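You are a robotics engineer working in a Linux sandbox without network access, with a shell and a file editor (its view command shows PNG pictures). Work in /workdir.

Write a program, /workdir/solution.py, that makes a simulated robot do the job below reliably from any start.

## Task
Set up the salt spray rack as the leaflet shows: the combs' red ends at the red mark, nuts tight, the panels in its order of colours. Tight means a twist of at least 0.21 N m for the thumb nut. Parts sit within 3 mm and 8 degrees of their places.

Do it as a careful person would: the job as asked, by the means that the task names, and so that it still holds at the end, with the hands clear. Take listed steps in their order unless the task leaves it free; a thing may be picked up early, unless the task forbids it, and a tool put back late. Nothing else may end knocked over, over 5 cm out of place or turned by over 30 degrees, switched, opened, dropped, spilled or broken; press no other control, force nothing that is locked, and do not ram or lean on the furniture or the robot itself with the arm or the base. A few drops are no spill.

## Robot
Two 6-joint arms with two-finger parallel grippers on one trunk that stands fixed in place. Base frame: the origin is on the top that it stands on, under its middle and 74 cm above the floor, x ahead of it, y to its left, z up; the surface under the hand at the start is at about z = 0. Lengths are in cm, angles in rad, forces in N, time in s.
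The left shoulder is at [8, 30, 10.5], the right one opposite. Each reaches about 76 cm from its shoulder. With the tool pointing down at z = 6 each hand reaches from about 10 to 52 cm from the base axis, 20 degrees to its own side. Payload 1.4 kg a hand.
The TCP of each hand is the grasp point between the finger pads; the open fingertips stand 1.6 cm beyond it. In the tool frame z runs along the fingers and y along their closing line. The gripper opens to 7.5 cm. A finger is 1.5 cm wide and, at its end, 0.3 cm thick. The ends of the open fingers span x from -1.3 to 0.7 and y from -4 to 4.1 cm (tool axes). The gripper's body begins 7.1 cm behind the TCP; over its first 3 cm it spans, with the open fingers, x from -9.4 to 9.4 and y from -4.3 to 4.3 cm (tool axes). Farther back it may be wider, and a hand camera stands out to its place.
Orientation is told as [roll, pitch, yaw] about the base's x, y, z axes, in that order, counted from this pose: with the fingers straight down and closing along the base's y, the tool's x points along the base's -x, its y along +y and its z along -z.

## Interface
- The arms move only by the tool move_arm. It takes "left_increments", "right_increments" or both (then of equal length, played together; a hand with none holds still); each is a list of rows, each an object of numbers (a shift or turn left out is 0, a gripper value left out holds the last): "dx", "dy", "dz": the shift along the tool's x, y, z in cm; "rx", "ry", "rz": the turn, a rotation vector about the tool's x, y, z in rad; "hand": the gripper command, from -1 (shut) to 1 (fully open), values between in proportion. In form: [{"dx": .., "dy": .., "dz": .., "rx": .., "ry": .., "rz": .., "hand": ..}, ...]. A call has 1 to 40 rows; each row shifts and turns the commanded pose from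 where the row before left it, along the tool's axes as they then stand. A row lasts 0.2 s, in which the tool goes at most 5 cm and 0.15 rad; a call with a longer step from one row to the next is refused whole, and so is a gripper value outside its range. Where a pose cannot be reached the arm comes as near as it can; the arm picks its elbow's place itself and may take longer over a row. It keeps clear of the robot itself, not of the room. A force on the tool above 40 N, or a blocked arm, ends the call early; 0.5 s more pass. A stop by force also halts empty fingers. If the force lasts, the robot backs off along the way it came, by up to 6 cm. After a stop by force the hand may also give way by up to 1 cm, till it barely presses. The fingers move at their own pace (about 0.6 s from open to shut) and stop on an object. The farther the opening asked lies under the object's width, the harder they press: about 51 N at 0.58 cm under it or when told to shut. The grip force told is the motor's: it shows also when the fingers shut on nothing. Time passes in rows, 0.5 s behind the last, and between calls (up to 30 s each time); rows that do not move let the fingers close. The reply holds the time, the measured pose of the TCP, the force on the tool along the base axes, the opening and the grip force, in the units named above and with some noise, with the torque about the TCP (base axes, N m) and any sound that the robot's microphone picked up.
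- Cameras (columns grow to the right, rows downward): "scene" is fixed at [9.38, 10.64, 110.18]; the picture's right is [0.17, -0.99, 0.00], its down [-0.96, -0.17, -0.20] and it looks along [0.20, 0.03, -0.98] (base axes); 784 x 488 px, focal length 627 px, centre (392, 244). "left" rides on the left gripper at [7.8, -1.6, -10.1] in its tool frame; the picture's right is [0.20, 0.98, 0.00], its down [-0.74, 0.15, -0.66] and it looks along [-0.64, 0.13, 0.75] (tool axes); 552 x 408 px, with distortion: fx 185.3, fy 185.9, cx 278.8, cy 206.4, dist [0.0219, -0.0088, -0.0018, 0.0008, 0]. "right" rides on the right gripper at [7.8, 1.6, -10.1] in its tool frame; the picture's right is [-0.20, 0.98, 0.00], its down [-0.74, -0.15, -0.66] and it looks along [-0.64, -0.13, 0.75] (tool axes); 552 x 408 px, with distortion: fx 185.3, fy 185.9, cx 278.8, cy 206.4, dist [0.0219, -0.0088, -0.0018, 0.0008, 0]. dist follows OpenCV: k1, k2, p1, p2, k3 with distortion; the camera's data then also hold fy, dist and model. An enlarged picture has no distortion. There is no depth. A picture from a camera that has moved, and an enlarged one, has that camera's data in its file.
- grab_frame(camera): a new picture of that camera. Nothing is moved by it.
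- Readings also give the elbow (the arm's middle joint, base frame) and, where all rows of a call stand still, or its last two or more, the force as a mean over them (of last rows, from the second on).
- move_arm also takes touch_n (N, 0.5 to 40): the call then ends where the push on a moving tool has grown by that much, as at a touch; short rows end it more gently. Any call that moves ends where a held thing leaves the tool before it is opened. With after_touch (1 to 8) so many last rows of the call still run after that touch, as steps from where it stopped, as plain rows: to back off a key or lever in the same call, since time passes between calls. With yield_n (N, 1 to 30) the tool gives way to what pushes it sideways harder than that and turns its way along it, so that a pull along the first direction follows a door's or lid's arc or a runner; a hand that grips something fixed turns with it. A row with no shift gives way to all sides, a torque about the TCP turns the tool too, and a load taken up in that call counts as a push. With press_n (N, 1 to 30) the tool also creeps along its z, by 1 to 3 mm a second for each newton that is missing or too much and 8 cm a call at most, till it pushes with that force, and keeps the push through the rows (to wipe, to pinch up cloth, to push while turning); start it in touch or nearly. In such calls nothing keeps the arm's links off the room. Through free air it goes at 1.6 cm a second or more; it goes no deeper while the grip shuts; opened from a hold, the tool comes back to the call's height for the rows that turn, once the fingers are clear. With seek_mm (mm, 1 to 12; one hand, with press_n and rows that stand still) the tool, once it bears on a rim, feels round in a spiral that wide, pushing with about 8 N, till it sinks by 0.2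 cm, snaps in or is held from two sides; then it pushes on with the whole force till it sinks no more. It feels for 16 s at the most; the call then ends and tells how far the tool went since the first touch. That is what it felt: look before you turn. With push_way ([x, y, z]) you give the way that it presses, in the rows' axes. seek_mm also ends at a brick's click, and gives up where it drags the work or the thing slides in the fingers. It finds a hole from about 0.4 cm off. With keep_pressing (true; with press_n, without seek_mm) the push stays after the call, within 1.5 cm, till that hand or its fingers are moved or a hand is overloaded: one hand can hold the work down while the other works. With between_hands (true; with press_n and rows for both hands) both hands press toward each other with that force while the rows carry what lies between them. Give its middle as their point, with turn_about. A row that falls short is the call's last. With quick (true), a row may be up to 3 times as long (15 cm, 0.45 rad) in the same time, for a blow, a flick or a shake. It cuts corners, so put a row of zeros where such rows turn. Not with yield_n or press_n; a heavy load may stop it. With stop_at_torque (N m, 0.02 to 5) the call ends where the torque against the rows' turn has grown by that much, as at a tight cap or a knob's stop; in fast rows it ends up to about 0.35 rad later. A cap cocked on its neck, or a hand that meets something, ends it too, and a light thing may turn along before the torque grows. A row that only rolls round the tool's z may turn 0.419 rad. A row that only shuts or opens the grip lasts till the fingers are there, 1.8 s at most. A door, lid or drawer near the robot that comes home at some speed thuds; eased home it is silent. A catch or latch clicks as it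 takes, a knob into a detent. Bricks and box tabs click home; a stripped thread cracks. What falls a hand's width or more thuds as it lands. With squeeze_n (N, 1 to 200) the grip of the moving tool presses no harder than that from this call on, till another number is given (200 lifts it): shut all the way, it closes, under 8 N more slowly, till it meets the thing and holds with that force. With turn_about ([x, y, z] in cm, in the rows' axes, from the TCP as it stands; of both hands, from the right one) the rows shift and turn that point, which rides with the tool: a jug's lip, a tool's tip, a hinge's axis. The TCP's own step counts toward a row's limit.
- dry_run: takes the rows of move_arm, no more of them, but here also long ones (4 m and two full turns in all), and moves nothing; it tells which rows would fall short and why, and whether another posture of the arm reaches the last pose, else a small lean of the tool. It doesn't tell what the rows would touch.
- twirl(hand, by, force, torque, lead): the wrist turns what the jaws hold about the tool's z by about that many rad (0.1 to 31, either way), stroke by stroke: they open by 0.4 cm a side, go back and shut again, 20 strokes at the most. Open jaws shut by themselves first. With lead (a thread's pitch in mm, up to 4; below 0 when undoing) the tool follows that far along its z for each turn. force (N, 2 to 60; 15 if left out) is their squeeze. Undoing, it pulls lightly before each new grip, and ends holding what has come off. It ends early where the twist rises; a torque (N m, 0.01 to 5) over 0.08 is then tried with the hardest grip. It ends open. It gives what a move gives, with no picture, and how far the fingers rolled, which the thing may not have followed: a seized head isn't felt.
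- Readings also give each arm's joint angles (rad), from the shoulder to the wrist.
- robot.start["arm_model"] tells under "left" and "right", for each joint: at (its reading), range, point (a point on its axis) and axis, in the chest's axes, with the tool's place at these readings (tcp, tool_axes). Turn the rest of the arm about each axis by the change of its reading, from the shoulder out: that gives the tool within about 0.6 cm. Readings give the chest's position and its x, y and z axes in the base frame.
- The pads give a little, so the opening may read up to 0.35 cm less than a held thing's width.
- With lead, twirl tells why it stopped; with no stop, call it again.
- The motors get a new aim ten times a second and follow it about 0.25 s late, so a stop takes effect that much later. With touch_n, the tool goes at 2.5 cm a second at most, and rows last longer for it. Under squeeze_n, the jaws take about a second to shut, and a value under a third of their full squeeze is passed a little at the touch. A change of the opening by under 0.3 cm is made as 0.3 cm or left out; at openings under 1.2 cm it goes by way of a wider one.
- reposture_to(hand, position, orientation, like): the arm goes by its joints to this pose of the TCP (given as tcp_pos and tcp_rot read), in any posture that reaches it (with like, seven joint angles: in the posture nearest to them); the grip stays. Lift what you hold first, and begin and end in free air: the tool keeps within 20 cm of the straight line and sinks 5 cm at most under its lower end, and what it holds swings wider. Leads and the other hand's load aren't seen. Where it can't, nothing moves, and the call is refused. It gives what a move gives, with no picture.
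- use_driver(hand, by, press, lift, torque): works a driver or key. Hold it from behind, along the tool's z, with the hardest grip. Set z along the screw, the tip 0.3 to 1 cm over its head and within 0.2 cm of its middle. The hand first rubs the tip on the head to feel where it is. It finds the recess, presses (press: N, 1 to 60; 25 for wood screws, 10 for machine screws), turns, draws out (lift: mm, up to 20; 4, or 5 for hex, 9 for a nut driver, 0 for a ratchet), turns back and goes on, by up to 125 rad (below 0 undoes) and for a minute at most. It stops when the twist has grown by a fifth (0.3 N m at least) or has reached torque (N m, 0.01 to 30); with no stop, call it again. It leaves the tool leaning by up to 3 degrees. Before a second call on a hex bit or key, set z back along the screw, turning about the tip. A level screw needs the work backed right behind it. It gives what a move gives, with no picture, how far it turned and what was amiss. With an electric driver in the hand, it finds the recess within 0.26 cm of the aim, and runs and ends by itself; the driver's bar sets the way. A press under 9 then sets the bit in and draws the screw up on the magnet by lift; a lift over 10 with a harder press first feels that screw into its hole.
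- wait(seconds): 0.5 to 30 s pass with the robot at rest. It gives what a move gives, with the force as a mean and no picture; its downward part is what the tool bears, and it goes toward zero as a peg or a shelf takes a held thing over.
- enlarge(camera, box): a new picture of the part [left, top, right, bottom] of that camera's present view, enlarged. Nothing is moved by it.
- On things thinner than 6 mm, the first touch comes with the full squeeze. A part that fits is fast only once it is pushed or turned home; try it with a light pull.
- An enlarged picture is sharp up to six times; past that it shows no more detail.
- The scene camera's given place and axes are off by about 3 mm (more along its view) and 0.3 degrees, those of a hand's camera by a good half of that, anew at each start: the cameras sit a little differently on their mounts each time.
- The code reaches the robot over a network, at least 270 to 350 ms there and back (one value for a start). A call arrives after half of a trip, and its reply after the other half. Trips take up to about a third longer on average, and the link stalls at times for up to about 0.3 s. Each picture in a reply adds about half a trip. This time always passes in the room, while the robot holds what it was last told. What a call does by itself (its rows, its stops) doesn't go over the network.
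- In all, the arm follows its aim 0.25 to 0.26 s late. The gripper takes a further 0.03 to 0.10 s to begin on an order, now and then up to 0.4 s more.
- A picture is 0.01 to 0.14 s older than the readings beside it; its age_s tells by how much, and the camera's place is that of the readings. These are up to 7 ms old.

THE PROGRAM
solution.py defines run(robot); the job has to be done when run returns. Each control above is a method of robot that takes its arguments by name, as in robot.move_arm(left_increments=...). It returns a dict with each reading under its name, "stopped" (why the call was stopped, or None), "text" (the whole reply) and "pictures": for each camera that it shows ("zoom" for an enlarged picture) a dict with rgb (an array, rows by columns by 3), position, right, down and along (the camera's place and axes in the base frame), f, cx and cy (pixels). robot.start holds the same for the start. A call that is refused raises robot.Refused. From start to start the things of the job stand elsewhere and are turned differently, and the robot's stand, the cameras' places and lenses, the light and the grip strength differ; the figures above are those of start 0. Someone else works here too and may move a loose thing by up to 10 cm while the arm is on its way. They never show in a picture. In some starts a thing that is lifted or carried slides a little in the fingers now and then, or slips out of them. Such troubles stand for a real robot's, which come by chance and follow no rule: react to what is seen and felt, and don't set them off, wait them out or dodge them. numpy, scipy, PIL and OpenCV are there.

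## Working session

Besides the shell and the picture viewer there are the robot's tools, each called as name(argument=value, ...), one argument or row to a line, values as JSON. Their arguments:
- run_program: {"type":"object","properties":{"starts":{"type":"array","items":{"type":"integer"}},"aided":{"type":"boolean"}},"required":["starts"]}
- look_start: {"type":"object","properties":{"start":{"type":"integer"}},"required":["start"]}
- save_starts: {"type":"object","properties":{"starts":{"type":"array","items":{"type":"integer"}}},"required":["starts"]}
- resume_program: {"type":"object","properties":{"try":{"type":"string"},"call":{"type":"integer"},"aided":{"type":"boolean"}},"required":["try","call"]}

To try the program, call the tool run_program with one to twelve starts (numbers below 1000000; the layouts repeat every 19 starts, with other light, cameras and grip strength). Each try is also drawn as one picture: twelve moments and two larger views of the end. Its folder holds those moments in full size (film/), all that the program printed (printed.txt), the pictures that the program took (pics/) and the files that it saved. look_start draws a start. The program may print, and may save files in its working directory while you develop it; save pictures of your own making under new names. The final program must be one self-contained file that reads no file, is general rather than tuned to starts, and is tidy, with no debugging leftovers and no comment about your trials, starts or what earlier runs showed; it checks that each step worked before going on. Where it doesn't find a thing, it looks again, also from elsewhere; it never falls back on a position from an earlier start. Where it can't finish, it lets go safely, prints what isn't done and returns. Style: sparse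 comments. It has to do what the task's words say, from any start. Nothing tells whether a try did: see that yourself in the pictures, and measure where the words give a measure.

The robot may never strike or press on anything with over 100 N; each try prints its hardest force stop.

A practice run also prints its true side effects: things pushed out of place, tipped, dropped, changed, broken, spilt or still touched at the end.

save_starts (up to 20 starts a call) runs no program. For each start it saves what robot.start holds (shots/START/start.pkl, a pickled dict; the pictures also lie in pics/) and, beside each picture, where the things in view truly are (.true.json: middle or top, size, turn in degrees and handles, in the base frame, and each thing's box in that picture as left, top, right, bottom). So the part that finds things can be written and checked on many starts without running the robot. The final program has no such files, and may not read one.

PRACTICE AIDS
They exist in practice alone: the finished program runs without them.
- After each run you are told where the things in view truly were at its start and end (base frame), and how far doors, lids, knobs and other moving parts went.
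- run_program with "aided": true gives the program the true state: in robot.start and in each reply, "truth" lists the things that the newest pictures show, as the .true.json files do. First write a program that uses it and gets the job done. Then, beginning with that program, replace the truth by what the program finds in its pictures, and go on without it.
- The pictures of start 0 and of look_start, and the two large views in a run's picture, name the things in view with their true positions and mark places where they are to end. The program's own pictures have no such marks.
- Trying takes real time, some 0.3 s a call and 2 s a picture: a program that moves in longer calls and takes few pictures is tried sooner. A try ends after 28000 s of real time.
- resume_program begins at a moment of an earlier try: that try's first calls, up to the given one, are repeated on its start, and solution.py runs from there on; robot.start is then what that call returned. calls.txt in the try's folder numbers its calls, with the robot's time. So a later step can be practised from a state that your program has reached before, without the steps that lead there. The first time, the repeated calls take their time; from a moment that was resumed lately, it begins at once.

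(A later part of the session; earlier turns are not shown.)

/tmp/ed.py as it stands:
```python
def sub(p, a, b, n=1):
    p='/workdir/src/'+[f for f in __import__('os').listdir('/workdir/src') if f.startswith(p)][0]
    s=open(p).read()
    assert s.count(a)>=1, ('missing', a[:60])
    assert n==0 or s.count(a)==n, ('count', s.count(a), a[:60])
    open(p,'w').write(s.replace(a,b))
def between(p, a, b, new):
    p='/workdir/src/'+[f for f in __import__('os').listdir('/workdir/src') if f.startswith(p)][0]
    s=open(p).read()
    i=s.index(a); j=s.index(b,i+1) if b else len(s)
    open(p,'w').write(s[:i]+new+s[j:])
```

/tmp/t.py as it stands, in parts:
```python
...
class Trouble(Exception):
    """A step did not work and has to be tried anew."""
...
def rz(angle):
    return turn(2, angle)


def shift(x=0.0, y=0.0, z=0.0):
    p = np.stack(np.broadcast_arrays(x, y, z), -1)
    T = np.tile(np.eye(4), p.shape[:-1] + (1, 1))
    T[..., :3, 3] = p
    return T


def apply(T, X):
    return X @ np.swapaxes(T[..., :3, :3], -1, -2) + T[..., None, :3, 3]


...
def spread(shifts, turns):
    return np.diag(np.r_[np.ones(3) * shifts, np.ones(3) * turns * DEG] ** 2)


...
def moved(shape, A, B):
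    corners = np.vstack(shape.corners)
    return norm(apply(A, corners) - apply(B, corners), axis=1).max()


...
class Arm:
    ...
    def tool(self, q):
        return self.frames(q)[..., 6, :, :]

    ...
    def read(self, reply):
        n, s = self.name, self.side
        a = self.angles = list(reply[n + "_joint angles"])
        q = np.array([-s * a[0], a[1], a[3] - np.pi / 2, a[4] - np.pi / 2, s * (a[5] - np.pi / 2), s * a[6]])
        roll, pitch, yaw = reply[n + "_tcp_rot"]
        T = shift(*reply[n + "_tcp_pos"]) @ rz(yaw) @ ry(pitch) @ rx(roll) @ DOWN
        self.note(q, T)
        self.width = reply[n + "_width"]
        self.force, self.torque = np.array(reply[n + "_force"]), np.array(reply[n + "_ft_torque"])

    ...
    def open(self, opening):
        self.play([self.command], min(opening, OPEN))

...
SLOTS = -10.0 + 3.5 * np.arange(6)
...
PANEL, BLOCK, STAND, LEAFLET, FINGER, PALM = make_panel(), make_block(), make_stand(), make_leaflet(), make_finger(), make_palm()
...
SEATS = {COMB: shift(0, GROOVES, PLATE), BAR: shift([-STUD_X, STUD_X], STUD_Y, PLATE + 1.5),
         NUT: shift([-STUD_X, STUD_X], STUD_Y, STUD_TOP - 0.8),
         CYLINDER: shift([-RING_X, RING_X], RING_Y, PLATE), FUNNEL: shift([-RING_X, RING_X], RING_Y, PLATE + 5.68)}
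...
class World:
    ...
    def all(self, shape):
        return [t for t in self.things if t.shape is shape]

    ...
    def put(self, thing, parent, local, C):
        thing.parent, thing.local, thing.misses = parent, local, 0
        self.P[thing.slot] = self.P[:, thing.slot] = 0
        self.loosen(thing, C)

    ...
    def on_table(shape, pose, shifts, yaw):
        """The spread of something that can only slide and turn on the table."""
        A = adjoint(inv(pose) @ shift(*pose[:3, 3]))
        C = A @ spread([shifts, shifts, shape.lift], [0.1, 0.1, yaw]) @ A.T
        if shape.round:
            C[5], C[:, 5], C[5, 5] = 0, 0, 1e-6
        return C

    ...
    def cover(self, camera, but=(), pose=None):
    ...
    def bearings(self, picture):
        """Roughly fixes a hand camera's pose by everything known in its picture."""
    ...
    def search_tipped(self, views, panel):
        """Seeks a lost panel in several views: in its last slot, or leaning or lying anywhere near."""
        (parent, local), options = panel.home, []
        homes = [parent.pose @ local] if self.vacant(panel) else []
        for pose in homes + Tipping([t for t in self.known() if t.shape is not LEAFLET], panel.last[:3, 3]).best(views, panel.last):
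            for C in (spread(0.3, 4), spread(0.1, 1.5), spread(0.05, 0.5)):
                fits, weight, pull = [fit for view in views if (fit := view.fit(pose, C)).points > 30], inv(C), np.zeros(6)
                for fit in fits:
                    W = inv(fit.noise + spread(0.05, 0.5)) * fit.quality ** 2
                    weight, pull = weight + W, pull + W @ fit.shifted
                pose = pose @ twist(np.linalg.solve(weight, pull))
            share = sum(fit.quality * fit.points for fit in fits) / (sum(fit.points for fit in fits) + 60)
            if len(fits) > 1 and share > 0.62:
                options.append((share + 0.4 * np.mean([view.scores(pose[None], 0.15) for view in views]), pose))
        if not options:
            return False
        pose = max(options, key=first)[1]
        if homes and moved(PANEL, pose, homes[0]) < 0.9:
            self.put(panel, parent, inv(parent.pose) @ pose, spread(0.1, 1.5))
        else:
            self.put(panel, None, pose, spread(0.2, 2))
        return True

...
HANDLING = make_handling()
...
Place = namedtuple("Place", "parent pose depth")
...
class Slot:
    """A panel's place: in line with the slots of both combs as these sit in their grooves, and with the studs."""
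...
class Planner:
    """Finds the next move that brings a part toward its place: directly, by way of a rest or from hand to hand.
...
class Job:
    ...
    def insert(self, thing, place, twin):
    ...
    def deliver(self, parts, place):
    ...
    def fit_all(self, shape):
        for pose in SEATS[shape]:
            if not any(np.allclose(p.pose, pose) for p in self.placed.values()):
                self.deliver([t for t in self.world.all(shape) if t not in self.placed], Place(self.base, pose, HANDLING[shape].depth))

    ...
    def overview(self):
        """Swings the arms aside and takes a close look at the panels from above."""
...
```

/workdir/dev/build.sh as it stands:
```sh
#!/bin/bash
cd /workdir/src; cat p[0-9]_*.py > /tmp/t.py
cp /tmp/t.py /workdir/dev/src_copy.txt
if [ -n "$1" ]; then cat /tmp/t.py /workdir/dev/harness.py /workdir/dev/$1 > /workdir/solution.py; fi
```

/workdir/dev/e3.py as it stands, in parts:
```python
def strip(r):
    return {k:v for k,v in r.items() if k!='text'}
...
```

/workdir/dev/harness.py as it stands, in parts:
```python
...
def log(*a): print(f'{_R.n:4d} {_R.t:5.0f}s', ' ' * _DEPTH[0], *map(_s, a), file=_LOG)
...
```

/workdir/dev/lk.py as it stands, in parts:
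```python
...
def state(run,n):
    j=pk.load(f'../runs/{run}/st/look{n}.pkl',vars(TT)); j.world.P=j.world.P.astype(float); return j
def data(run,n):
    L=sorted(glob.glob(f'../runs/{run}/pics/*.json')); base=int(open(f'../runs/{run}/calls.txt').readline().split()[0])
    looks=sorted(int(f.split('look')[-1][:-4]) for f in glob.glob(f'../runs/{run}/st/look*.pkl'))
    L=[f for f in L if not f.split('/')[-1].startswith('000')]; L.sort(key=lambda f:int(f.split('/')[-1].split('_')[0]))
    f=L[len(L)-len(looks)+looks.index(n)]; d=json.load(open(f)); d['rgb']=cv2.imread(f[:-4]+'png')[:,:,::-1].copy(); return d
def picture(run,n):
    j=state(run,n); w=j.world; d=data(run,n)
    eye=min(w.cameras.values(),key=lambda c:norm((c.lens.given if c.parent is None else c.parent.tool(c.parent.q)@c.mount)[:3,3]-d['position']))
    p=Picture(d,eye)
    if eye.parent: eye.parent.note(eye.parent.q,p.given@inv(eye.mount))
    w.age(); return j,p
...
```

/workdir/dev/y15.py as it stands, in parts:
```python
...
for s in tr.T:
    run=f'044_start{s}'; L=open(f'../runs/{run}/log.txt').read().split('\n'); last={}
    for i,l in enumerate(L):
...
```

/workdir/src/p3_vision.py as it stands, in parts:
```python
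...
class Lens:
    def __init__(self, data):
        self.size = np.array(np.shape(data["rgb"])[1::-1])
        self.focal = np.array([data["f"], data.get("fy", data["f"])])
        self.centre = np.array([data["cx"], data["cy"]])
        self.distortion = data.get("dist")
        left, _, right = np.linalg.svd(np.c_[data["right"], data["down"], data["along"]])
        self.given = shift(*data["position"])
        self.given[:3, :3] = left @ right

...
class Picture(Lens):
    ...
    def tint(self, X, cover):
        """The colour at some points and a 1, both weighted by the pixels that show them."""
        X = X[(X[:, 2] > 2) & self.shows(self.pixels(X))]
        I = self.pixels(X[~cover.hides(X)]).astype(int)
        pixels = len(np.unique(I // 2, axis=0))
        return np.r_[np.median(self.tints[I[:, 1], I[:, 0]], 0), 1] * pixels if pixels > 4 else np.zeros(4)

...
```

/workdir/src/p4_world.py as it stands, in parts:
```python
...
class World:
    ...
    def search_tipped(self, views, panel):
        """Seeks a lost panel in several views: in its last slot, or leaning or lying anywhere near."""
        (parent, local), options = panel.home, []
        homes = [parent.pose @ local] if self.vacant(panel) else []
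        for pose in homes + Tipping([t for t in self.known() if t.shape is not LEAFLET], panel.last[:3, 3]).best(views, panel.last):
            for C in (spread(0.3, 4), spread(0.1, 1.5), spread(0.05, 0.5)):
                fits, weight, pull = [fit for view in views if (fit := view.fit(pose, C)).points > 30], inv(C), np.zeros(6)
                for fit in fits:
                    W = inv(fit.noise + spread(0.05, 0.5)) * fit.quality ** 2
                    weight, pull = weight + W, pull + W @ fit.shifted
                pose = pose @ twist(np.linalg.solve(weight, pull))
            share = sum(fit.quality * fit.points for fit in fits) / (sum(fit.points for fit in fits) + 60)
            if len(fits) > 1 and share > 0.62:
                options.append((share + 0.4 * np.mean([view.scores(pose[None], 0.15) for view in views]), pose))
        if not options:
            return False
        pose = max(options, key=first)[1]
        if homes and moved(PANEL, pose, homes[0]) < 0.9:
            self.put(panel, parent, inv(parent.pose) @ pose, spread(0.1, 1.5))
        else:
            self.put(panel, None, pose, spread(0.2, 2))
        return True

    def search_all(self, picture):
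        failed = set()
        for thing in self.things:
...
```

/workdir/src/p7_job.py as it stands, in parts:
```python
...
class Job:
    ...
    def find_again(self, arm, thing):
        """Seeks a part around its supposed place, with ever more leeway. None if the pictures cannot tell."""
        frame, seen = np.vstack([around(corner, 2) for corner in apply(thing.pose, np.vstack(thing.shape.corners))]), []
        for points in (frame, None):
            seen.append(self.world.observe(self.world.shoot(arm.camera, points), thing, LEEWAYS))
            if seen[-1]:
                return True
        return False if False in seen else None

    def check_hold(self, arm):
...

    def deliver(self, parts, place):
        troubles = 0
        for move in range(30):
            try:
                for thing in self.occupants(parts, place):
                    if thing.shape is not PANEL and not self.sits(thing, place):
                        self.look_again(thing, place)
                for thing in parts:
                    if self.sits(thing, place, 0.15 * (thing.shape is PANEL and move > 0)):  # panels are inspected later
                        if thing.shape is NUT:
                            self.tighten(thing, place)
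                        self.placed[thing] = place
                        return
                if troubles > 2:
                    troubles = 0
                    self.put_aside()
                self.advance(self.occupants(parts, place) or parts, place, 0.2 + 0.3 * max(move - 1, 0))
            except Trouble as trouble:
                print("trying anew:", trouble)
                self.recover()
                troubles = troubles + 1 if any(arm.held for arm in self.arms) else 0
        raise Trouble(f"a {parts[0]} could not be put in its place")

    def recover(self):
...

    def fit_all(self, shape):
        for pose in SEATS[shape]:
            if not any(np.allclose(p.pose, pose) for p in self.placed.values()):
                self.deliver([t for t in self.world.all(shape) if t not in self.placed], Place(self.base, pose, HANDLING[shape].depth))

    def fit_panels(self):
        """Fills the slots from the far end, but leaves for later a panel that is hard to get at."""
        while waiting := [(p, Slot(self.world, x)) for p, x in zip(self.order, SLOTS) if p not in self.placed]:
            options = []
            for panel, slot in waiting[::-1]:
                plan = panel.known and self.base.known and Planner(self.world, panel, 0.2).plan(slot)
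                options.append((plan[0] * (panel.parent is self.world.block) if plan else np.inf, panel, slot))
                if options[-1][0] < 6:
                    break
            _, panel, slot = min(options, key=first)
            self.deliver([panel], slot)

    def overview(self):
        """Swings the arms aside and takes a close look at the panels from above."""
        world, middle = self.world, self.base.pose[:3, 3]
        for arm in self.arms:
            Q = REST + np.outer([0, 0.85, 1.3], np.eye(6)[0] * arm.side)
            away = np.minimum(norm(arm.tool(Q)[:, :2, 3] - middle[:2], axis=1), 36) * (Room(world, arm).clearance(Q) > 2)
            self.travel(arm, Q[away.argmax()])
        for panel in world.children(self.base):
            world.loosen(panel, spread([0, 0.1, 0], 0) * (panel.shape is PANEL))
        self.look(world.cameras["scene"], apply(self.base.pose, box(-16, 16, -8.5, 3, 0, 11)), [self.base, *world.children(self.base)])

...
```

```bash
cd /workdir; grep -n "PANEL" src/p2_shapes.py; sed -n '/^class Tipping/,$p' src/p3_vision.py; cat src/p5_plan.py | sed -n 1,110p
```

```text
280:PANEL, BLOCK, STAND, LEAFLET, FINGER, PALM = make_panel(), make_block(), make_stand(), make_leaflet(), make_finger(), make_palm()
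class Tipping:
    """Poses of a panel that came down on an edge near a point and tipped over till it met something."""
    RIM = np.vstack([grid([0], (-3.5, 3.5), np.linspace(0.3, 9.7, 10)), grid([0], np.linspace(-3.1, 3.1, 7), (0, 10))])
    ALONG = np.repeat([[0, 0, 1], [0, 1, 0]], (20, 14), 0)

    def __init__(self, things, point):
        self.corner, self.top = point[:2] - 16, np.zeros((64, 64))
        X = grid(*(c + 0.5 * np.arange(64) for c in self.corner), [0]).reshape(64, 64, 3)
        for S in [S @ inv(t.pose) for t in things if t.shape is not PANEL for S in t.shape.solids]:
            z = -(X @ S[:, :3].T + S[:, 3]) / np.where(np.abs(S[:, 2]) < 1e-6, -1e-6, S[:, 2])
            high, low = z[..., S[:, 2] >= 1e-6].min(2), z[..., S[:, 2] < 1e-6].max(2)
            self.top = np.maximum(self.top, high * (high > low))
        props = self.top > cv2.erode(self.top, np.ones((3, 3))) + 0.2
        props[::3, ::3] = True
        self.props = np.vstack([(X + self.top[..., None] * UP)[props & (self.top > 0)],
                                *(apply(t.pose, self.RIM) for t in things if t.shape is PANEL)]).astype(np.float32)

    def poses(self, x, y, yaw, start, on_side):
        """From the foot's place, the tilt that it starts with, and whether the foot is a long edge."""
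        half, length = np.where(on_side > 0, 5, 3.5), np.where(on_side > 0, 7, 10)
        hinge = shift(x, y) @ rz(yaw)
        foot = hinge[:, None, :2, 3] + np.outer(half, np.linspace(-1, 1, 15))[..., None] * hinge[:, None, :2, 1]
        hinge[:, 2, 3] = self.top[tuple(np.clip(np.rint((foot - self.corner) * 2).astype(int), 0, 63).T)].max(0)
        u, v, w = np.moveaxis(apply(inv(hinge).astype(np.float32), self.props), 2, 0)
        angle, radius = np.arctan2(u, w), np.hypot(u, w)
        met = (np.abs(v) < half[:, None] + 0.3) & (radius > 0.8) & (radius < length[:, None]) & (angle > start[:, None])
        tilt = np.minimum(np.where(met, angle, np.pi).min(1, initial=np.pi), np.arccos(-np.minimum(hinge[:, 2, 3] / length, 1)))
        T = hinge @ ry(tilt) @ shift(-0.1)
        return np.where(on_side[:, None, None] > 0, T @ shift(z=3.5) @ rx(np.pi / 2) @ shift(z=-5), T)

    def best(self, views, last):
        """The few poses that go best with some views."""
        count, yaw = 9000, np.arctan2(-last[0, 1], last[1, 1])
        Z = np.c_[last[:2, 3] + RNG.normal(size=(count, 2)) * RNG.choice([2, 4.5], (count, 1)),
                  yaw + np.pi * RNG.integers(2, size=count) + RNG.normal(size=count) * RNG.choice([0.1, 0.2, 1], count),
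                  RNG.uniform(0, 0.8, count), RNG.uniform(size=count) < 0.15]
        for scale in (0.5, 0.35, 0.22, 0.15):
            T = np.vstack([self.poses(*part.T) for part in np.array_split(Z, 8)])
            score, corners, kept = sum(view.scores(T, scale) for view in views), apply(T, PANEL.corners[0]), []
            for _ in range(40):
                kept.append(score.argmax())
                score[norm(corners - corners[kept[-1]], axis=2).max(1) < max(2.5 * scale, 0.7)] = 0
            Z = np.vstack([Z[kept], np.repeat(Z[kept], 50, 0) + RNG.normal(size=(2000, 5)) * scale * [1, 1, 0.15, 0.1, 0]])
        return list(T[kept[:8]])


class View:
    """What a picture shows of a lost panel: its colour, and by direction the edges that nothing known explains."""

    def __init__(self, world, picture, panel):
        self.picture, self.back, self.cover = picture, inv(picture.eye.pose), world.cover(picture.eye)
        tint = panel.tints[0, :3] / max(panel.tints[0, 3], 1)
        self.alike = np.exp(-0.5 * (((picture.tints - tint) / [0.15, 0.15, 0.5]) ** 2).sum(2))[None]
        gx, gy = (cv2.Sobel(picture.shades, -1, *order) / 8 for order in ((1, 0), (0, 1)))
        steps = np.array([norm(gx * np.cos(a) + gy * np.sin(a), axis=2) for a in np.arange(8) * np.pi / 8])
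        steps = np.maximum(steps - 2.5 * np.roll(steps, 4, 0) - 0.008, 0)
        explained = np.zeros(steps.shape, np.uint8)
        for thing in world.known():
            c = Contour(picture, thing.shape, self.back @ thing.pose, world.cover(picture.eye, [thing]))
            explained[(self.direction(c.N) + [[-1], [0], [1]]) % 8, c.U[:, 1].astype(int), c.U[:, 0].astype(int)] = 1
        self.edges = np.float32(steps / (steps + 0.02) * [1 - cv2.dilate(e, np.ones((5, 5))) for e in explained])

    @staticmethod
    def direction(N):
        return np.rint(np.arctan2(N[..., 1], N[..., 0]) * 8 / np.pi).astype(int) % 8

    def scores(self, T, leeway):
        picture, M = self.picture, self.back @ T
        size = int(min(leeway * picture.focal[0] / norm(M[:, :3, 3].mean(0)), 12)) * 2 + 1
        edges = np.array([cv2.blur(cv2.dilate(e, np.ones((size, size))), (size, size)) for e in self.edges])
        U, V = (picture.pixels(apply(M, Tipping.RIM + k * Tipping.ALONG)) for k in (0, 0.1))
        outline = (picture.sample(edges, (self.direction(V - U) + 4) % 8, U) * picture.shows(U)).mean(1)
        face = picture.sample(self.alike, 0, picture.pixels(apply(M, PANEL.patches[0][::4]))).mean(1)
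        return outline + 0.25 * face

    def fit(self, pose, C):
        return Fit(self.picture, PANEL, self.back @ pose, C, self.cover)

# ---------------------------------------------------------------- keeping clear

FIXTURES = Shape("fixtures")
FIXTURES.solid(lathe([(5.6, 0), (5.6, 9)], n=12))
FIXTURES.solid(np.vstack([circle(4.2, 9, n=8), circle(5.5, 60, (-22, 0), 8)]))
FIXTURES.solid(lathe([(3, 54), (3, 70)], n=8))
FIXTURES.solid(box(64, 100, -150, 150, 0, 14))
FIXTURES.solid(box(75, 100, -150, 150, 0, 100))
for _y in (-30, 30):
    FIXTURES.solid(box(2.3, 9.7, _y - 10.2, _y + 10.2, 0, 0.8))
UNSEEN = Shape("unseen")
UNSEEN.solid(box(-10, 80, -150, 150, 0, 12))
UNSEEN.solid(box(52, 80, -150, 150, 0, 30))


def between(X, r, Y, R):
    """The least distance between two sets of balls."""
    X, Y = X.astype(np.float32), Y.astype(np.float32)
    squares = (X * X).sum(-1)[..., None] - 2 * X @ np.swapaxes(Y, -1, -2) + (Y * Y).sum(-1)[..., None, :]
    return (np.sqrt(np.maximum(squares, 0)) - (R + r[:, None]).astype(np.float32)).min((-1, -2))


class Room:
    """Clearance of an arm and its load, with the other arm where it is or at the partner's joint angles."""

    def __init__(self, world, arm, without=None, partner=None):
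        self.arm, self.wall = arm, world.table[1] + 8
        self.balls = arm_balls(arm.side, 0.0)
        if arm.held and arm.held is not without:
            B = arm.held.shape.balls
            self.balls = np.vstack([self.balls, np.c_[apply(arm.held.local, B[:, :3]), B[:, 3], np.full(len(B), 6)]])
        index = np.arange(len(self.balls))
        self.solids = []
        self.finger = np.select([index < len(FINGER.balls), index < 2 * len(FINGER.balls)], [1, -1], 0)
        self.add(FIXTURES, np.eye(4))
        if not world.surveyed:
            self.add(UNSEEN, np.eye(4), self.balls[:, 4] < 2)
        for thing in world.known():
            if thing is not without and thing is not arm.held:
                self.add(thing.shape, thing.pose)
        other = world.other(arm)
        column = np.c_[np.linspace(other.root - 7 * UP, other.root + 2 * UP, 3), np.full(3, 5.5)]
        B = world.balls(other, other.q if partner is None else partner)
        B[:, 3] += 2.0 * ((B[:, 4] < 6) | (not world.passing))
        self.other = np.vstack([B[:, :4], column])

    def add(self, shape, pose, exempt=np.False_):
        for S, V in zip(shape.solids, shape.corners):
            V = apply(pose, V)
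            self.solids.append((S @ inv(pose), V.min(0), V.max(0), exempt))

    def points(self, F, opening=None):
        X = np.empty((len(F), len(self.balls), 3))
        for link in np.unique(self.balls[:, 4]):
            on = self.balls[:, 4] == link
            X[:, on] = apply(F[:, int(link)], self.balls[on, :3])
        half = np.reshape(self.arm.width if opening is None else opening, (-1, 1)) / 2
        return X + self.finger[:, None] * (half * F[:, 6, :3, 1])[:, None]

    def gaps(self, X, r, cap):
        """The distance of each set of balls from the things in the room."""
        gap = np.minimum(self.wall - X[..., 1] - r, cap)
        low, high = X.min(0) - r[:, None] - cap, X.max(0) + r[:, None] + cap
        for planes, lo, hi, exempt in self.solids:
            near = np.flatnonzero(((high > lo) & (low < hi)).all(1) & ~exempt)
            if len(near):
                Y = X[:, near]
                out = np.maximum(lo - Y, Y - hi)
                outside = norm(np.maximum(out, 0), axis=2) + np.minimum(out.max(2), 0)
                i, j = np.nonzero(outside - r[near] < cap)
                d = np.maximum((Y[i, j] @ planes[:, :3].T + planes[:, 3]).max(1), outside[i, j]) - r[near[j]]
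                gap[i, near[j]] = np.minimum(gap[i, near[j]], d)
        return gap.min(1)

    def own_gap(self, Q, opening=None):
        """How far the hand is from where the robot, going by its readings, would stop it short of its own body."""
        F, hand = self.arm.frames(np.atleast_2d(Q)), self.balls[:, 4] == 6
        X, r = self.points(F, opening)[:, hand], self.balls[hand, 3] - 1.1 * (self.balls[hand, 3] == 2.5)
        out = np.abs(np.abs(X) - [6, 30, 0]) - [4.1, 10.8, 5.9]
        shoulder, upper = F[:, 1, None, :3, 3], (F[:, 2] - F[:, 1])[:, None, :3, 3]
        along = np.clip(((X - shoulder) * upper).sum(-1, keepdims=True) / 26.4 ** 2, 0, 1)
        gaps = (norm(np.maximum(out, 0), axis=-1) + np.minimum(out.max(-1), 0), norm(X - shoulder, axis=-1) - 5.15,
                norm(X - shoulder - along * upper, axis=-1) - 4.4)
        return (np.min(gaps, 0) - r).min(1)

    def clearance(self, Q, cap=4.0, opening=None):
        X, r = self.points(self.arm.true_frames(np.atleast_2d(Q)), opening), self.balls[:, 3]
        height = X[..., 2] - r
        height += np.abs(self.finger) * np.interp(height, (0.05, 0.2, 1.2), (0, 0.7, 0))
        gap = np.minimum.reduce([height.min(1), self.gaps(X, r, cap), self.own_gap(Q, opening)])
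        C, R = self.other[:, :3], self.other[:, 3]
        reach = r[:, None, None] + R[:, None] + cap
        close = ((X.max(0)[:, None] + reach > C) & (X.min(0)[:, None] - reach < C)).all(2)
        mine, theirs = close.any(1), close.any(0)
        if mine.any():
            gap = np.minimum(gap, between(X[:, mine], r[mine], C[theirs], R[theirs]))
        return gap

    def route(self, start, goal):
        """Joint waypoints that keep clear, the more so the farther they are from both ends."""
        ends = np.array([start, goal])
        tight, tips = self.clearance(ends), self.arm.true_tool(ends)

        def spare(Q):
            away = norm(self.arm.true_tool(Q)[:, None, :3, 3] - tips[:, :3, 3], axis=2)
            wanted = np.minimum((np.minimum(tight, 0.8 * tight) - 0.05 + slope * away).min(1), 1 + 6 * slope)
            return np.where(self.arm.bars(Q), -1, self.clearance(Q, 2.5) - wanted)

        backs = self.arm.reach(tips[:, None] @ shift(z=-np.array([2.0, 5, 9])))
```

```bash
cd /workdir; sed -n '/^def make_panel/,/^def make_block/p' src/p2_shapes.py; sed -n '/^class Shape/,/^def /p' src/p2_shapes.py; sed -n 1,105p src/p0_geom.py
```

```text
def make_panel():
    s = Shape("panel", 6)
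    s.solid(box(-0.1, 0.1, -3.5, 3.5, 0, 10), SOLID)
    s.anchor, s.colour, s.pitch = np.array([0, 0, 5.0]), SOLID, 8 * DEG
    s.spot(grid([0], (-3, -1, 1, 3), np.linspace(0.5, 9.5, 5)), SOLID, 1)
    s.spot(np.vstack([grid([0], (-4.3, 4.3), (1, 4, 6, 9)), grid([0], (-2, 2), (-0.8, 10.8))]), SOLID, -0.8)
    s.ball(grid([0], np.linspace(-3.25, 3.25, 8), np.linspace(0.25, 9.75, 11)), 0.3)
    s.rests = [shift(z=0.1) @ ry(np.pi / 2)]
    s.twins = [np.eye(4), rz(np.pi)]
    s.patches = [grid([0], np.linspace(-3, 3, 9), np.linspace(3.5, 9.4, 9))]
    return s


def make_block(filled=()):
class Shape:
    """Convex solids for contact and occlusion, edges for fitting, coloured spots for finding."""

    def __init__(self, name, count=1):
        self.name, self.count = name, count
        self.solids, self.corners = [], []
        self.edges, self.spots, self.balls = np.zeros((0, 17)), np.zeros((0, 5)), np.zeros((0, 4))
        self.round, self.lift, self.patches = False, 0.015, []
        self.rests = [np.eye(4)]
        self.twins = [np.eye(4)]

    @property
    def feet(self):
        corners = np.vstack(self.corners)
        return corners[corners[:, 2] < corners[:, 2].min() + 0.01]

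    def edge(self, a, b, n1, n2, crease, colour, inward):
        self.edges = np.vstack([self.edges, np.r_[a, b, n1, n2, crease, colour, inward]])

    def solid(self, V, colour=None, crease=0.9, above=-9.0):
        hull = ConvexHull(V)
        self.solids.append(np.unique(hull.equations.round(4), axis=0))
        self.corners.append(V[hull.vertices])
        for f, neighbours in enumerate(hull.neighbors if colour is not None else []):
            for k, g in enumerate(neighbours):
                n1, n2 = hull.equations[[f, g], :3]
                a, b = V[np.delete(hull.simplices[f], k)]
                if g > f and n1 @ n2 < 0.9999 and max(a[2], b[2]) > above:
                    self.edge(a, b, n1, n2, n1 @ n2 < crease, colour, -n1 - n2)

    def outline(self, P, colour=PLAIN, normal=UP):
        for a, b in zip(P, np.roll(P, -1, 0)):
            self.edge(a, b, normal, np.zeros(3), 1, colour, P.mean(0) - (a + b) / 2)

    def spot(self, P, colour, weight):
        self.spots = np.vstack([self.spots, np.c_[P, np.full(len(P), colour), np.full(len(P), weight / len(P))]])

    def ball(self, P, radius):
        self.balls = np.vstack([self.balls, np.c_[P, np.full(len(P), radius)]])


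def make_base():
"""Sets up the salt spray rack as its leaflet shows. Lengths are in cm, angles in rad."""
import itertools
import re
from collections import namedtuple

import cv2
import numpy as np
from numpy.linalg import inv, norm
from scipy.linalg import block_diag
from scipy.ndimage import gaussian_filter1d
from scipy.sparse.csgraph import dijkstra
from scipy.spatial import ConvexHull
from scipy.spatial.transform import Rotation

DEG = np.pi / 180
UP = np.array([0.0, 0.0, 1.0])
RNG = np.random.default_rng(0)


class Trouble(Exception):
    """A step did not work and has to be tried anew."""


class Stopped(Trouble):
    """The robot ended a move early."""


class Barred(Trouble):
    """The robot would keep from a move, to stay clear of itself."""


# ---------------------------------------------------------------- geometry

def turn(axis, angle):
    c, s = np.cos(angle), np.sin(angle)
    i, j = (axis + 1) % 3, (axis + 2) % 3
    T = np.tile(np.eye(4), np.shape(angle) + (1, 1))
    T[..., i, i], T[..., i, j], T[..., j, i], T[..., j, j] = c, -s, s, c
    return T


def rx(angle):
    return turn(0, angle)


def ry(angle):
    return turn(1, angle)


def rz(angle):
    return turn(2, angle)


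def shift(x=0.0, y=0.0, z=0.0):
    p = np.stack(np.broadcast_arrays(x, y, z), -1)
    T = np.tile(np.eye(4), p.shape[:-1] + (1, 1))
    T[..., :3, 3] = p
    return T


def apply(T, X):
    return X @ np.swapaxes(T[..., :3, :3], -1, -2) + T[..., None, :3, 3]


def twist(d):
    T = shift(*d[:3])
    T[:3, :3] = Rotation.from_rotvec(d[3:]).as_matrix()
    return T


def untwist(T):
    return np.r_[T[:3, 3], Rotation.from_matrix(T[:3, :3]).as_rotvec()]


def adjoint(T):
    R, A = T[:3, :3], np.zeros((6, 6))
    A[:3, :3] = A[3:, 3:] = R
    A[:3, 3:] = np.cross(T[:3, 3], R.T).T
    return A


def blend(A, B, t):
    return A @ twist(t * untwist(inv(A) @ B))


def spread(shifts, turns):
    return np.diag(np.r_[np.ones(3) * shifts, np.ones(3) * turns * DEG] ** 2)


def unit(v):
    return v / np.maximum(norm(v, axis=-1, keepdims=True), 1e-9)


def ramp(x, low, high):
    return np.clip((x - low) / (high - low), 0, 1)



def moved(shape, A, B):
    corners = np.vstack(shape.corners)
    return norm(apply(A, corners) - apply(B, corners), axis=1).max()


def first(items):
    return items[0]
```

```bash
cd /workdir/runs; grep -E "DROP|DONE|SKIPPED|tipped|forget|TROUBLE|found .*(panel|block)| insert" 048_start17/log.txt | sed -E 's/ +/ /g; s/\[ /[/g; s/place\(([a-z]+) \[ ?([-0-9.]+) [^]]*\]\)/\1 \2/' | cut -c1-120 | awk '$1>130' | head -70; echo; grep -E "DROP|DONE|SKIPPED|tipped|forget|TROUBLE|found .*(panel|block)" 048_start15/log.txt | sed -E 's/ +/ /g; s/\[ /[/g' | cut -c1-120 | awk '$1>130' | head -30
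```

```text
 146 210s DROP green panel16 3 [5.82 -0.08 8.83]
 149 213s forget green panel16
 161 232s tipped True green panel16 None [34.11 50.91 -0.05] up [0.88 -0.48 -0. ] n [-0. 0.01 -1. ]
 208 309s insert* green panel16 base 7.49 [0. 0. 0.]
 256 375s DONE green panel16 3
 274 403s DROP black panel18 5 [3.21 0.01 13.8 ]
 277 406s forget black panel18
 289 425s tipped True black panel18 None [22.79 51.92 4.49] up [-0.11 0.65 0.76] n [-0.25 0.72 -0.65]
 302 445s glide TROUBLE the left arm was stopped: stopped in row 5 (left hand): the held thing left the tool; the comman
 302 445s pick TROUBLE the left arm was stopped: stopped in row 5 (left hand): the held thing left the tool; the command
 303 446s forget black panel18
 316 468s tipped True black panel18 None [22.88 51.73 4.07] up [-0.1 0.68 0.73] n [-0.23 0.7 -0.68]
 335 500s grasp TROUBLE the fingers missed the black panel
 335 500s pick TROUBLE the fingers missed the black panel
 340 504s grasp TROUBLE the black panel is not where it was
 340 504s pick TROUBLE the black panel is not where it was
 357 525s insert* black panel18 base 4. [0. 0. 0.]
 385 566s DONE black panel18 4
 401 589s DROP blue panel15 2 [0.92 -1.26 8.6 ]
 404 592s forget blue panel15
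 416 613s tipped True blue panel15 None [17.04 66.24 6.22] up [-0. -0.03 1. ] n [0.04 -1. -0.03]
 430 634s insert* blue panel15 base 0.49 [0. 0. 0.]
 457 672s DONE blue panel15 1
 471 693s DROP gold panel19 0 [-0.16 -0.17 3.61]
 474 698s insert* gold panel19 base -2.99 [0. 0. 0.]
 497 729s DONE gold panel19 1
 502 737s grasp TROUBLE the red panel is not where it was
 502 737s pick TROUBLE the red panel is not where it was
 506 741s forget red panel14
 506 741s grasp TROUBLE the red panel is not where it was
 506 741s pick TROUBLE the red panel is not where it was
 518 762s tipped True red panel14 None [26.06 55.21 0.18] up [0.42 -0.91 -0. ] n [0. 0. -1.]
 579 868s insert* red panel14 base -6.49 [0. 0. 0.]
 607 905s DONE red panel14 2
 625 933s DROP silver panel17 6 [10.53 -1.09 12.17]
 628 936s forget silver panel17
 640 955s tipped True silver panel17 None [37.29 68.4 0.48] up [0.64 0.77 -0.01] n [-0.01 0. -1. ]
 659 989s travel TROUBLE the left arm was stopped: stopped in row 23 (left hand): the held thing left the tool; the comm
 659 989s hand_over TROUBLE the left arm was stopped: stopped in row 23 (left hand): the held thing left the tool; the c
 660 990s forget silver panel17
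 673 1012s tipped True silver panel17 None [50.26 25.8 0.04] up [0.99 -0.15 -0.01] n [-0.01 0. -1. ]
 703 1060s grasp TROUBLE the silver panel is not where it was
 705 1070s hand_over TROUBLE the silver panel is not where it was
 749 1147s insert* silver panel17 base -9.99 [0. 0. 0.]
 783 1195s DONE silver panel17 3
 859 1300s travel TROUBLE no clear way for the left arm
 859 1300s inspect TROUBLE no clear way for the left arm

 182 286s DROP green panel16 6 [-0.09 -8.23 13.04]
 185 289s forget green panel16
 197 306s tipped True green panel16 None [42.54 23.68 -0.01] up [1. -0.03 0.01] n [0.01 0. -1. ]
 222 373s SKIPPED green panel16
 241 400s DROP black panel18 4 [-1.87 1.83 12.97]
 244 404s forget black panel18
 256 428s tipped True black panel18 None [32.72 22.53 5.5 ] up [-0.02 0.22 0.98] n [-0.14 0.97 -0.22]
 270 456s grasp TROUBLE the fingers missed the black panel
 270 456s pick TROUBLE the fingers missed the black panel
 278 464s forget black panel18
 281 468s grasp TROUBLE the black panel is not where it was
 281 468s pick TROUBLE the black panel is not where it was
 293 488s tipped True black panel18 None [32.63 22.79 5.68] up [-0.02 0.18 0.98] n [-0.15 0.97 -0.18]
 309 519s grasp TROUBLE the fingers missed the black panel
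 309 519s pick TROUBLE the fingers missed the black panel
 455 723s forget block2
 533 829s DONE black panel18 4
 882 1492s forget nut10
 885 1492s forget cylinder6
 956 1623s SKIPPED blue panel15
1357 2363s SKIPPED gold panel19
1408 2449s forget base1
1414 2461s found green panel16 [30.39 17.46 0.1 ]
1439 2504s found green panel16 [37.28 23.45 0.1 ]
1496 2596s found block2 [38.82 -52.4 0. ]
1505 2611s forget block2
1820 3159s SKIPPED red panel14
2136 3719s forget base1
2242 3904s SKIPPED silver panel17
```

```bash
cd /workdir/dev && cat > /tmp/f.py <<'EOF'
from ed import *
sub('p4','''        pose = max(options, key=first)[1]
        if homes and moved(PANEL, pose, homes[0]) < 0.9:
            self.put(panel, parent, inv(parent.pose) @ pose, spread(0.1, 1.5))
        else:
''','''        pose = max(options, key=first)[1]
        middle = (pose @ shift(z=5))[:3, 3]
        if homes and moved(PANEL, pose, homes[0]) < 0.9:
            self.put(panel, parent, inv(parent.pose) @ pose, spread(0.1, 1.5))
        elif abs(pose[2, 0]) > 0.995 and middle[2] < 0.45:
            pose = shift(*middle[:2]) @ rz(np.arctan2(pose[1, 2], pose[0, 2])) @ PANEL.rests[0] @ shift(z=-5)
            self.put(panel, None, pose, self.on_table(PANEL, pose, 0.3, 2))
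        else:
''')
sub('p7','''    def deliver(self, parts, place):
        troubles = 0
        for move in range(30):
''','''    def deliver(self, parts, place, moves):
        """Brings one of some equal parts into a place; False if so many moves are not enough."""
        troubles = 0
        for move in range(moves):
''')
sub('p7','''                        self.placed[thing] = place
                        return
''','''                        self.placed[thing] = place
                        return True
''')
sub('p7','''        raise Trouble(f"a {parts[0]} could not be put in its place")
''','''        return False
''')
between('p7','    def fit_all(self, shape):','    def overview(self):','''    def fit_all(self, shape):
        for pose in SEATS[shape]:
            parts, place = [t for t in self.world.all(shape) if t not in self.placed], Place(self.base, pose, HANDLING[shape].depth)
            if not any(np.allclose(p.pose, pose) for p in self.placed.values()) and not self.deliver(parts, place, 30):
                raise Trouble(f"a {shape.name} could not be put in its place")

    def fit_panels(self):
        """Fills the slots from the far end, but leaves for later a panel that is hard to get at."""
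        failures = 0
        while waiting := [(p, Slot(self.world, x)) for p, x in zip(self.order, SLOTS) if p not in self.placed]:
            options = []
            for panel, slot in sorted(waiting[::-1], key=lambda w: w[0].parent is self.world.block):
                plan = panel.known and self.base.known and Planner(self.world, panel, 0.2).plan(slot)
                options.append((plan[0] * (panel.parent is self.world.block) if plan else np.inf, panel, slot))
                if options[-1][0] < 6:
                    break
            _, panel, slot = min(options, key=first)
            failures += not self.deliver([panel], slot, 10)
            if failures > 5:
                raise Trouble(f"the {panel} could not be put in its place")

''')
EOF
python /tmp/f.py; cat ed.py; grep -n "def tint" -A14 ../src/p3_vision.py
cat > y23.py <<'EOF'
from lk import *
import re
for s in (0,2,4,6,7,9,10,11,13,15,16,17):
    run=f'048_start{s}'; L=open(f'../runs/{run}/log.txt').read().split('\n')
    looks=sorted(int(f.split('look')[-1][:-4]) for f in glob.glob(f'../runs/{run}/st/look*.pkl'))
    for l in L:
        m=re.match(r' *(\d+) +\d+s +tipped True (\w+) panel(\d+)',l)
        if not m: continue
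        n,idx=int(m[1]),int(m[3]); after=[k for k in looks if k>n]
        if not after: continue
        t2=state(run,after[0]).world.things[idx]
        if not t2.known or isinstance(t2.parent,Arm): continue
        pose=t2.pose; out=[]; tot=np.zeros(4)
        for k in [k for k in looks if k<=n][-3:]:
            j=state(run,k); w=j.world; d=data(run,k)
            eye=min(w.cameras.values(),key=lambda c:norm((c.lens.given if c.parent is None else c.parent.tool(c.parent.q)@c.mount)[:3,3]-d['position']))
            p=Picture(d,eye); w.bearings(p); t=w.things[idx]
            tot+=p.tint(apply(inv(eye.pose)@pose,PANEL.patches[0]),w.cover(eye,[t]))
        P=w.all(PANEL); T=np.array([q.tints[0,:3]/q.tints[0,3] for q in P]); c=(((tot[:3]/max(tot[3],1)-T)*[1,1,0.5])**2).sum(1)
        print(s,n,t,int(tot[3]),'own %.2f'%c[P.index(t)],'best %.2f'%c.min(),P[c.argmin()].colour,flush=True)
EOF
./build.sh; export OMP_NUM_THREADS=1 OPENBLAS_NUM_THREADS=1; timeout 500 python y23.py | awk '{printf "%s | ", $0; if (NR%2==0) print ""}'
```

```text
def sub(p, a, b, n=1):
    p='/workdir/src/'+[f for f in __import__('os').listdir('/workdir/src') if f.startswith(p)][0]
    s=open(p).read()
    assert s.count(a)>=1, ('missing', a[:60])
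    assert n==0 or s.count(a)==n, ('count', s.count(a), a[:60])
    open(p,'w').write(s.replace(a,b))
def between(p, a, b, new):
    p='/workdir/src/'+[f for f in __import__('os').listdir('/workdir/src') if f.startswith(p)][0]
    s=open(p).read()
    i=s.index(a); j=s.index(b,i+1) if b else len(s)
    open(p,'w').write(s[:i]+new+s[j:])
69:    def tint(self, X, cover):
70-        """The colour at some points and a 1, both weighted by the pixels that show them."""
71-        X = X[(X[:, 2] > 2) & self.shows(self.pixels(X))]
72-        I = self.pixels(X[~cover.hides(X)]).astype(int)
73-        pixels = len(np.unique(I // 2, axis=0))
74-        return np.r_[np.median(self.tints[I[:, 1], I[:, 0]], 0), 1] * pixels if pixels > 4 else np.zeros(4)
75-
76-    def steps(self, U, N, reach, coarse=1, colour=PLAIN):
77-        """Strength of a change of colour along each normal, at every half (coarse) pixel."""
78-        shades = cv2.GaussianBlur(self.shades, (0, 0), 0.5 * coarse) if coarse > 1 else self.shades
79-        s = np.arange(-reach - 1, reach + 1.01, 0.5) * coarse
80-        along, total = np.c_[N[:, 1], -N[:, 0]], 0
81-        for k in (-1.2, 0, 1.2):
82-            Q = (U[:, None] + s[:, None] * N[:, None] + k * along[:, None] - 0.5).astype(np.float32)
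83-            total = total + cv2.remap(shades, Q[..., 0], Q[..., 1], cv2.INTER_LINEAR, borderMode=cv2.BORDER_REPLICATE) / 3
0 163 green panel 234 own 0.08 best 0.08 green | 0 285 black panel 180 own 0.04 best 0.04 black | 
0 342 blue panel 228 own 0.02 best 0.02 blue | 0 473 gold panel 214 own 0.20 best 0.20 gold | 
0 514 gold panel 227 own 0.16 best 0.16 gold | 0 545 gold panel 223 own 0.11 best 0.11 gold | 
0 680 red panel 242 own 0.06 best 0.06 red | 2 161 green panel 154 own 0.07 best 0.07 green | 
2 270 black panel 237 own 0.01 best 0.01 black | 2 390 blue panel 102 own 0.04 best 0.04 blue | 
2 422 blue panel 144 own 0.03 best 0.03 blue | 2 458 gold panel 236 own 0.14 best 0.14 gold | 
2 540 red panel 60 own 0.06 best 0.06 red | 4 244 green panel 231 own 0.12 best 0.12 green | 
4 316 black panel 241 own 0.00 best 0.00 black | 4 397 blue panel 217 own 0.07 best 0.07 blue | 
4 507 gold panel 233 own 0.24 best 0.24 gold | 4 566 red panel 230 own 0.07 best 0.07 red | 
4 697 silver panel 237 own 0.14 best 0.14 silver | 6 217 green panel 174 own 0.07 best 0.07 green | 
6 281 black panel 207 own 0.04 best 0.04 black | 6 303 black panel 243 own 0.03 best 0.03 black | 
6 349 blue panel 159 own 0.06 best 0.06 blue | 6 382 blue panel 241 own 0.04 best 0.04 blue | 
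6 514 gold panel 162 own 0.19 best 0.19 gold | 6 561 gold panel 237 own 0.12 best 0.12 gold | 
6 627 red panel 175 own 0.06 best 0.06 red | 7 250 black panel 200 own 0.01 best 0.01 black | 
7 339 gold panel 243 own 0.12 best 0.12 gold | 7 373 gold panel 117 own 0.12 best 0.12 gold | 
7 478 silver panel 243 own 0.13 best 0.13 silver | 7 587 red panel 170 own 0.08 best 0.08 red | 
7 642 red panel 243 own 0.05 best 0.05 red | 7 676 red panel 195 own 0.04 best 0.04 red | 
7 743 red panel 165 own 0.12 best 0.12 red | 9 149 green panel 159 own 0.02 best 0.02 green | 
9 234 black panel 186 own 0.09 best 0.05 silver | 9 292 blue panel 154 own 0.07 best 0.07 blue | 
9 416 gold panel 243 own 0.14 best 0.14 gold | 9 571 red panel 239 own 0.05 best 0.05 red | 
9 627 silver panel 243 own 0.11 best 0.11 silver | 10 242 gold panel 185 own 0.24 best nan silver | 
10 331 red panel 243 own 0.09 best nan green | 10 420 blue panel 175 own 0.03 best 0.03 blue | 
10 547 green panel 221 own 0.04 best 0.04 green | 10 673 silver panel 144 own 0.68 best 0.02 green | 
10 696 silver panel 99 own 0.33 best 0.01 green | 11 199 green panel 147 own 0.10 best 0.10 green | 
11 321 black panel 224 own 0.06 best 0.03 silver | 11 419 gold panel 234 own 0.15 best 0.00 silver | 
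11 550 gold panel 53 own 0.33 best 0.02 black | 11 569 gold panel 152 own 0.03 best 0.03 gold | 
13 166 gold panel 68 own 0.17 best 0.01 silver | 13 191 gold panel 199 own 0.25 best 0.25 gold | 
13 286 silver panel 191 own 0.25 best 0.25 silver | 13 376 red panel 243 own 0.13 best 0.13 red | 
13 410 red panel 236 own 0.11 best 0.11 red | 13 491 black panel 112 own 0.03 best 0.03 black | 
13 594 blue panel 237 own 0.16 best 0.16 blue | 13 670 blue panel 219 own 0.09 best 0.07 black | 
13 755 green panel 243 own 0.05 best 0.05 green | 15 197 green panel 165 own 0.10 best 0.10 green | 
15 256 black panel 185 own 0.00 best 0.00 black | 15 293 black panel 235 own 0.01 best 0.01 black | 
16 274 green panel 204 own 0.09 best 0.09 green | 16 382 black panel 243 own 0.03 best 0.03 black | 
16 491 blue panel 160 own 0.06 best 0.06 blue | 16 596 gold panel 232 own 0.17 best 0.07 silver | 
16 623 gold panel 243 own 0.16 best 0.16 gold | 16 670 red panel 208 own 0.11 best 0.11 red | 
16 726 silver panel 243 own 0.10 best 0.10 silver | 17 161 green panel 162 own 0.12 best 0.12 green | 
17 289 black panel 189 own 0.02 best 0.02 black | 17 316 black panel 229 own 0.02 best 0.02 black | 
17 416 blue panel 6 own 2.12 best 0.03 red | 17 518 red panel 149 own 1.67 best 0.14 blue | 
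17 640 silver panel 238 own 0.14 best 0.14 silver | 17 673 silver panel 243 own 0.09 best 0.09 silver | /workdir/dev/y23.py:19: RuntimeWarning: invalid value encountered in divide
  P=w.all(PANEL); T=np.array([q.tints[0,:3]/q.tints[0,3] for q in P]); c=(((tot[:3]/max(tot[3],1)-T)*[1,1,0.5])**2).sum(1)
```

```bash
cd /workdir/dev && cat > /tmp/f.py <<'EOF'
from ed import *
sub('p3','''        tint = panel.tints[0, :3] / max(panel.tints[0, 3], 1)
        self.alike = np.exp(-0.5 * (((picture.tints - tint) / [0.15, 0.15, 0.5]) ** 2).sum(2))[None]
''','''        self.colour = panel.tints[0, :3] / max(panel.tints[0, 3], 1)
        self.alike = np.exp(-0.5 * (((picture.tints - self.colour) / [0.15, 0.15, 0.5]) ** 2).sum(2))[None]
''')
sub('p3','''    def fit(self, pose, C):
''','''    def agrees(self, pose):
        """Whether a panel at this pose shows, and in about the right colour."""
        tint = self.picture.tint(apply(self.back @ pose, PANEL.patches[0]), self.cover)
        return tint[3] > 0 and norm((tint[:3] / tint[3] - self.colour) * [1, 1, 0.5]) < 0.7

    def fit(self, pose, C):
''')
sub('p4','''            if len(fits) > 1 and share > 0.62:
''','''            if len(fits) > 1 and share > 0.62 and any(view.agrees(pose) for view in views):
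''')
EOF
python /tmp/f.py; ./build.sh; export OMP_NUM_THREADS=1 OPENBLAS_NUM_THREADS=1; python y21.py 048_start0 16 153 157 161 2>&1 | head -8;  ls ../runs/048_start0/st | grep look | sed 's/look//;s/.pkl//' | sort -n | awk '$1>149 && $1<164 || $1>273 && $1<286' | tr '\n' ' '; python -m pyflakes /tmp/t.py
```

```text
Traceback (most recent call last):
  File "/workdir/dev/y21.py", line 5, in <module>
    j,p=picture(run,n); w=j.world; t=w.things[idx]
        ~~~~~~~^^^^^^^
  File "/workdir/dev/lk.py", line 11, in picture
    j=state(run,n); w=j.world; d=data(run,n)
  File "/workdir/dev/lk.py", line 4, in state
    j=pk.load(f'../runs/{run}/st/look{n}.pkl',vars(TT)); j.world.P=j.world.P.astype(float); return j
155 159 163 277 281 285 
python3.13: No module named pyflakes
```

```bash
cd /workdir/dev; export OMP_NUM_THREADS=1 OPENBLAS_NUM_THREADS=1; (python y21.py 048_start0 16 155 159 163 2>&1 | head -5 | cut -c1-200) & (python y21.py 048_start0 18 277 281 285 2>&1 | cut -c1-200 | head -24 > /tmp/o2.txt); wait; cat /tmp/o2.txt
```

```text
True None [[31.86 56.52  0.1 ]] [-0.85 -0.53  0.  ]
green panel (np.float64(23.6), 'left', np.int64(541), array([-1.7, -0. ,  5. ]), np.float64(7.0), 'Way') 0.2s
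green panel (np.float64(24.7), 'left', np.int64(529), array([-1.7, -0. ,  3.2]), np.float64(7.0), 'Way') 0.2s
green panel (np.float64(24.6), 'left', np.int64(541), array([-1.7, -0. ,  5. ]), np.float64(7.0), 'Way') 0.2s
green panel (np.float64(25.3), 'left', np.int64(517), array([-1.7, -0. ,  1.4]), np.float64(7.0), 'Way') 0.2s
True None [[34.62 51.76  0.1 ]] [0.91 0.43 0.  ]
black panel (np.float64(24.0), 'left', np.int64(547), array([ 1.7, -0. ,  5. ]), np.float64(7.0), 'Way') 0.2s
black panel (np.float64(24.6), 'left', np.int64(535), array([ 1.7, -0. ,  3.2]), np.float64(7.0), 'Way') 0.2s
black panel (np.float64(24.9), 'left', np.int64(535), array([ 1.7, -0. ,  3.2]), np.float64(7.0), 'Way') 0.2s
black panel (np.float64(24.9), 'left', np.int64(547), array([ 1.7, -0. ,  5. ]), np.float64(7.0), 'Way') 0.2s
[[  0.    -0.87  -0.49 -31.67]
 [  0.    -0.49   0.87   0.23]
 [ -1.    -0.     0.     0.08]
 [  0.     0.     0.     1.  ]]
left 16 [([-1.7, 0.0, 6.8], np.float64(7.0), np.float64(1.4), np.float64(0.0)), ([1.7, -0.0, 1.4], np.float64(7.0), np.float64(1.8), np.float64(inf)), ([-1.7, 0.0, 1.4], np.float64(7.0), np.float64(1.
    [ 1.8 -0.   8. ] [-0.9  0.   0.3] 7.0 [0.43 0.43 0.65]
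    [-1.8  0.   8. ] [0.9 0.  0.3] 7.0 [0.43 0.43 0.65]
    [-1.7  0.   8.6] [1. 0. 0.] 7.0 [0.39 1.5  1.5 ]
    [ 1.7 -0.   8.6] [-1.  0.  0.] 7.0 [0.39 1.5  1.5 ]
    [-1.7  0.   6.8] [1. 0. 0.] 7.0 [0.39 1.5  1.5 ]
    [ 1.7 -0.   6.8] [-1.  0.  0.] 7.0 [0.39 1.5  1.5 ]
  ends 212
right 0 []
  ends 356
```

```bash
cd /workdir/dev; cat > lint.py <<'EOF'
import ast,re,collections
s=open('/tmp/t.py').read(); t=ast.parse(s)
names=collections.Counter(re.findall(r'[A-Za-z_]\w*',s))
for n in ast.walk(t):
    if isinstance(n,(ast.FunctionDef,ast.ClassDef)) and names[n.name]<2: print('unused def',n.name)
    if isinstance(n,ast.alias) and names[(n.asname or n.name)]<2: print('unused import',n.name)
    if isinstance(n,ast.Name) and isinstance(n.ctx,ast.Store) and names[n.id]<2: print('unused name',n.id,n.lineno)
    if isinstance(n,ast.Attribute) and isinstance(n.ctx,ast.Store) and names[n.attr]<2: print('unused attr',n.attr,n.lineno)
    if isinstance(n,ast.FunctionDef):
        used={m.id for m in ast.walk(n) if isinstance(m,ast.Name) and isinstance(m.ctx,ast.Load)}
        for m in ast.walk(n):
            if isinstance(m,ast.Name) and isinstance(m.ctx,ast.Store) and m.id not in used and m.id!='_': print('unused local',n.name,m.id)
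        for a in n.args.args:
            if a.arg not in used and a.arg!='self': print('unused arg',n.name,a.arg)
print(len(s.split('\n')),'lines; longest',max(map(len,s.split('\n'))), 'triple blanks',s.count('\n\n\n\n'))
print([l.strip() for l in s.split('\n') if '#' in l and '-----' not in l])
EOF
python - <<'EOF'
import sys; sys.path.insert(0,'/workdir/dev')
from ed import *
sub('p0','''(high - low), 0, 1)



def moved''','''(high - low), 0, 1)


def moved''')
EOF
./build.sh; python lint.py
```

```text
unused def __str__
unused local observe total
unused local observe total
unused attr force 210
2650 lines; longest 139 triple blanks 2
['blur = np.diag([0] * 6 + [1 / 0.3 ** 2])  # blur moves all edges in or out alike', 'rock = leeway if thing.shape is FUNNEL else 0.4 * min(leeway, 1)  # the pads keep the other parts square', 'hidden = -apply(inv(panel.grips), grid([0], [0], (0, 5)))[..., 0]  # its foot and middle, behind the fingers', "SIDE_BIAS = 0.04  # the pictures put a panel this much too far toward the rack's -y", 'self.glide(arm, [shift(z=-0.45) @ arm.true_tool()], 0.2)  # the tips have to be on the table', 'lean = 2.8 * DEG * (place.parent is self.base)  # it leans on by the play of its slot', 'if self.sits(thing, place, 0.15 * (thing.shape is PANEL and move > 0)):  # panels are inspected later']
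```

```bash
cd /workdir/dev; python - <<'EOF'
from ed import *
sub('p1','''        self.force, self.torque = np.array(reply[n + "_force"]), np.array(reply[n + "_ft_torque"])''','''        self.torque = np.array(reply[n + "_ft_torque"])''')
EOF
cd ../src; for f in p*.py; do python - "$f" <<'EOF'
import sys,re
s=open(sys.argv[1]).read()
t='\n\n'+s.strip('\n')+'\n' if not sys.argv[1].startswith('p0') else s.strip('\n')+'\n'
t=re.sub(r'\n{4,}','\n\n\n',t)
open(sys.argv[1],'w').write(t)
EOF
done; cd ../dev; ./build.sh; python lint.py | head -4; grep -n "\.force" /tmp/t.py; cp /tmp/t.py /workdir/solution.py; rm -rf /workdir/src_049; cp -r /workdir/src /workdir/src_049; cd /workdir; python -c "import solution"
```

```text
unused def __str__
unused local observe total
unused local observe total
2651 lines; longest 139 triple blanks 0
```

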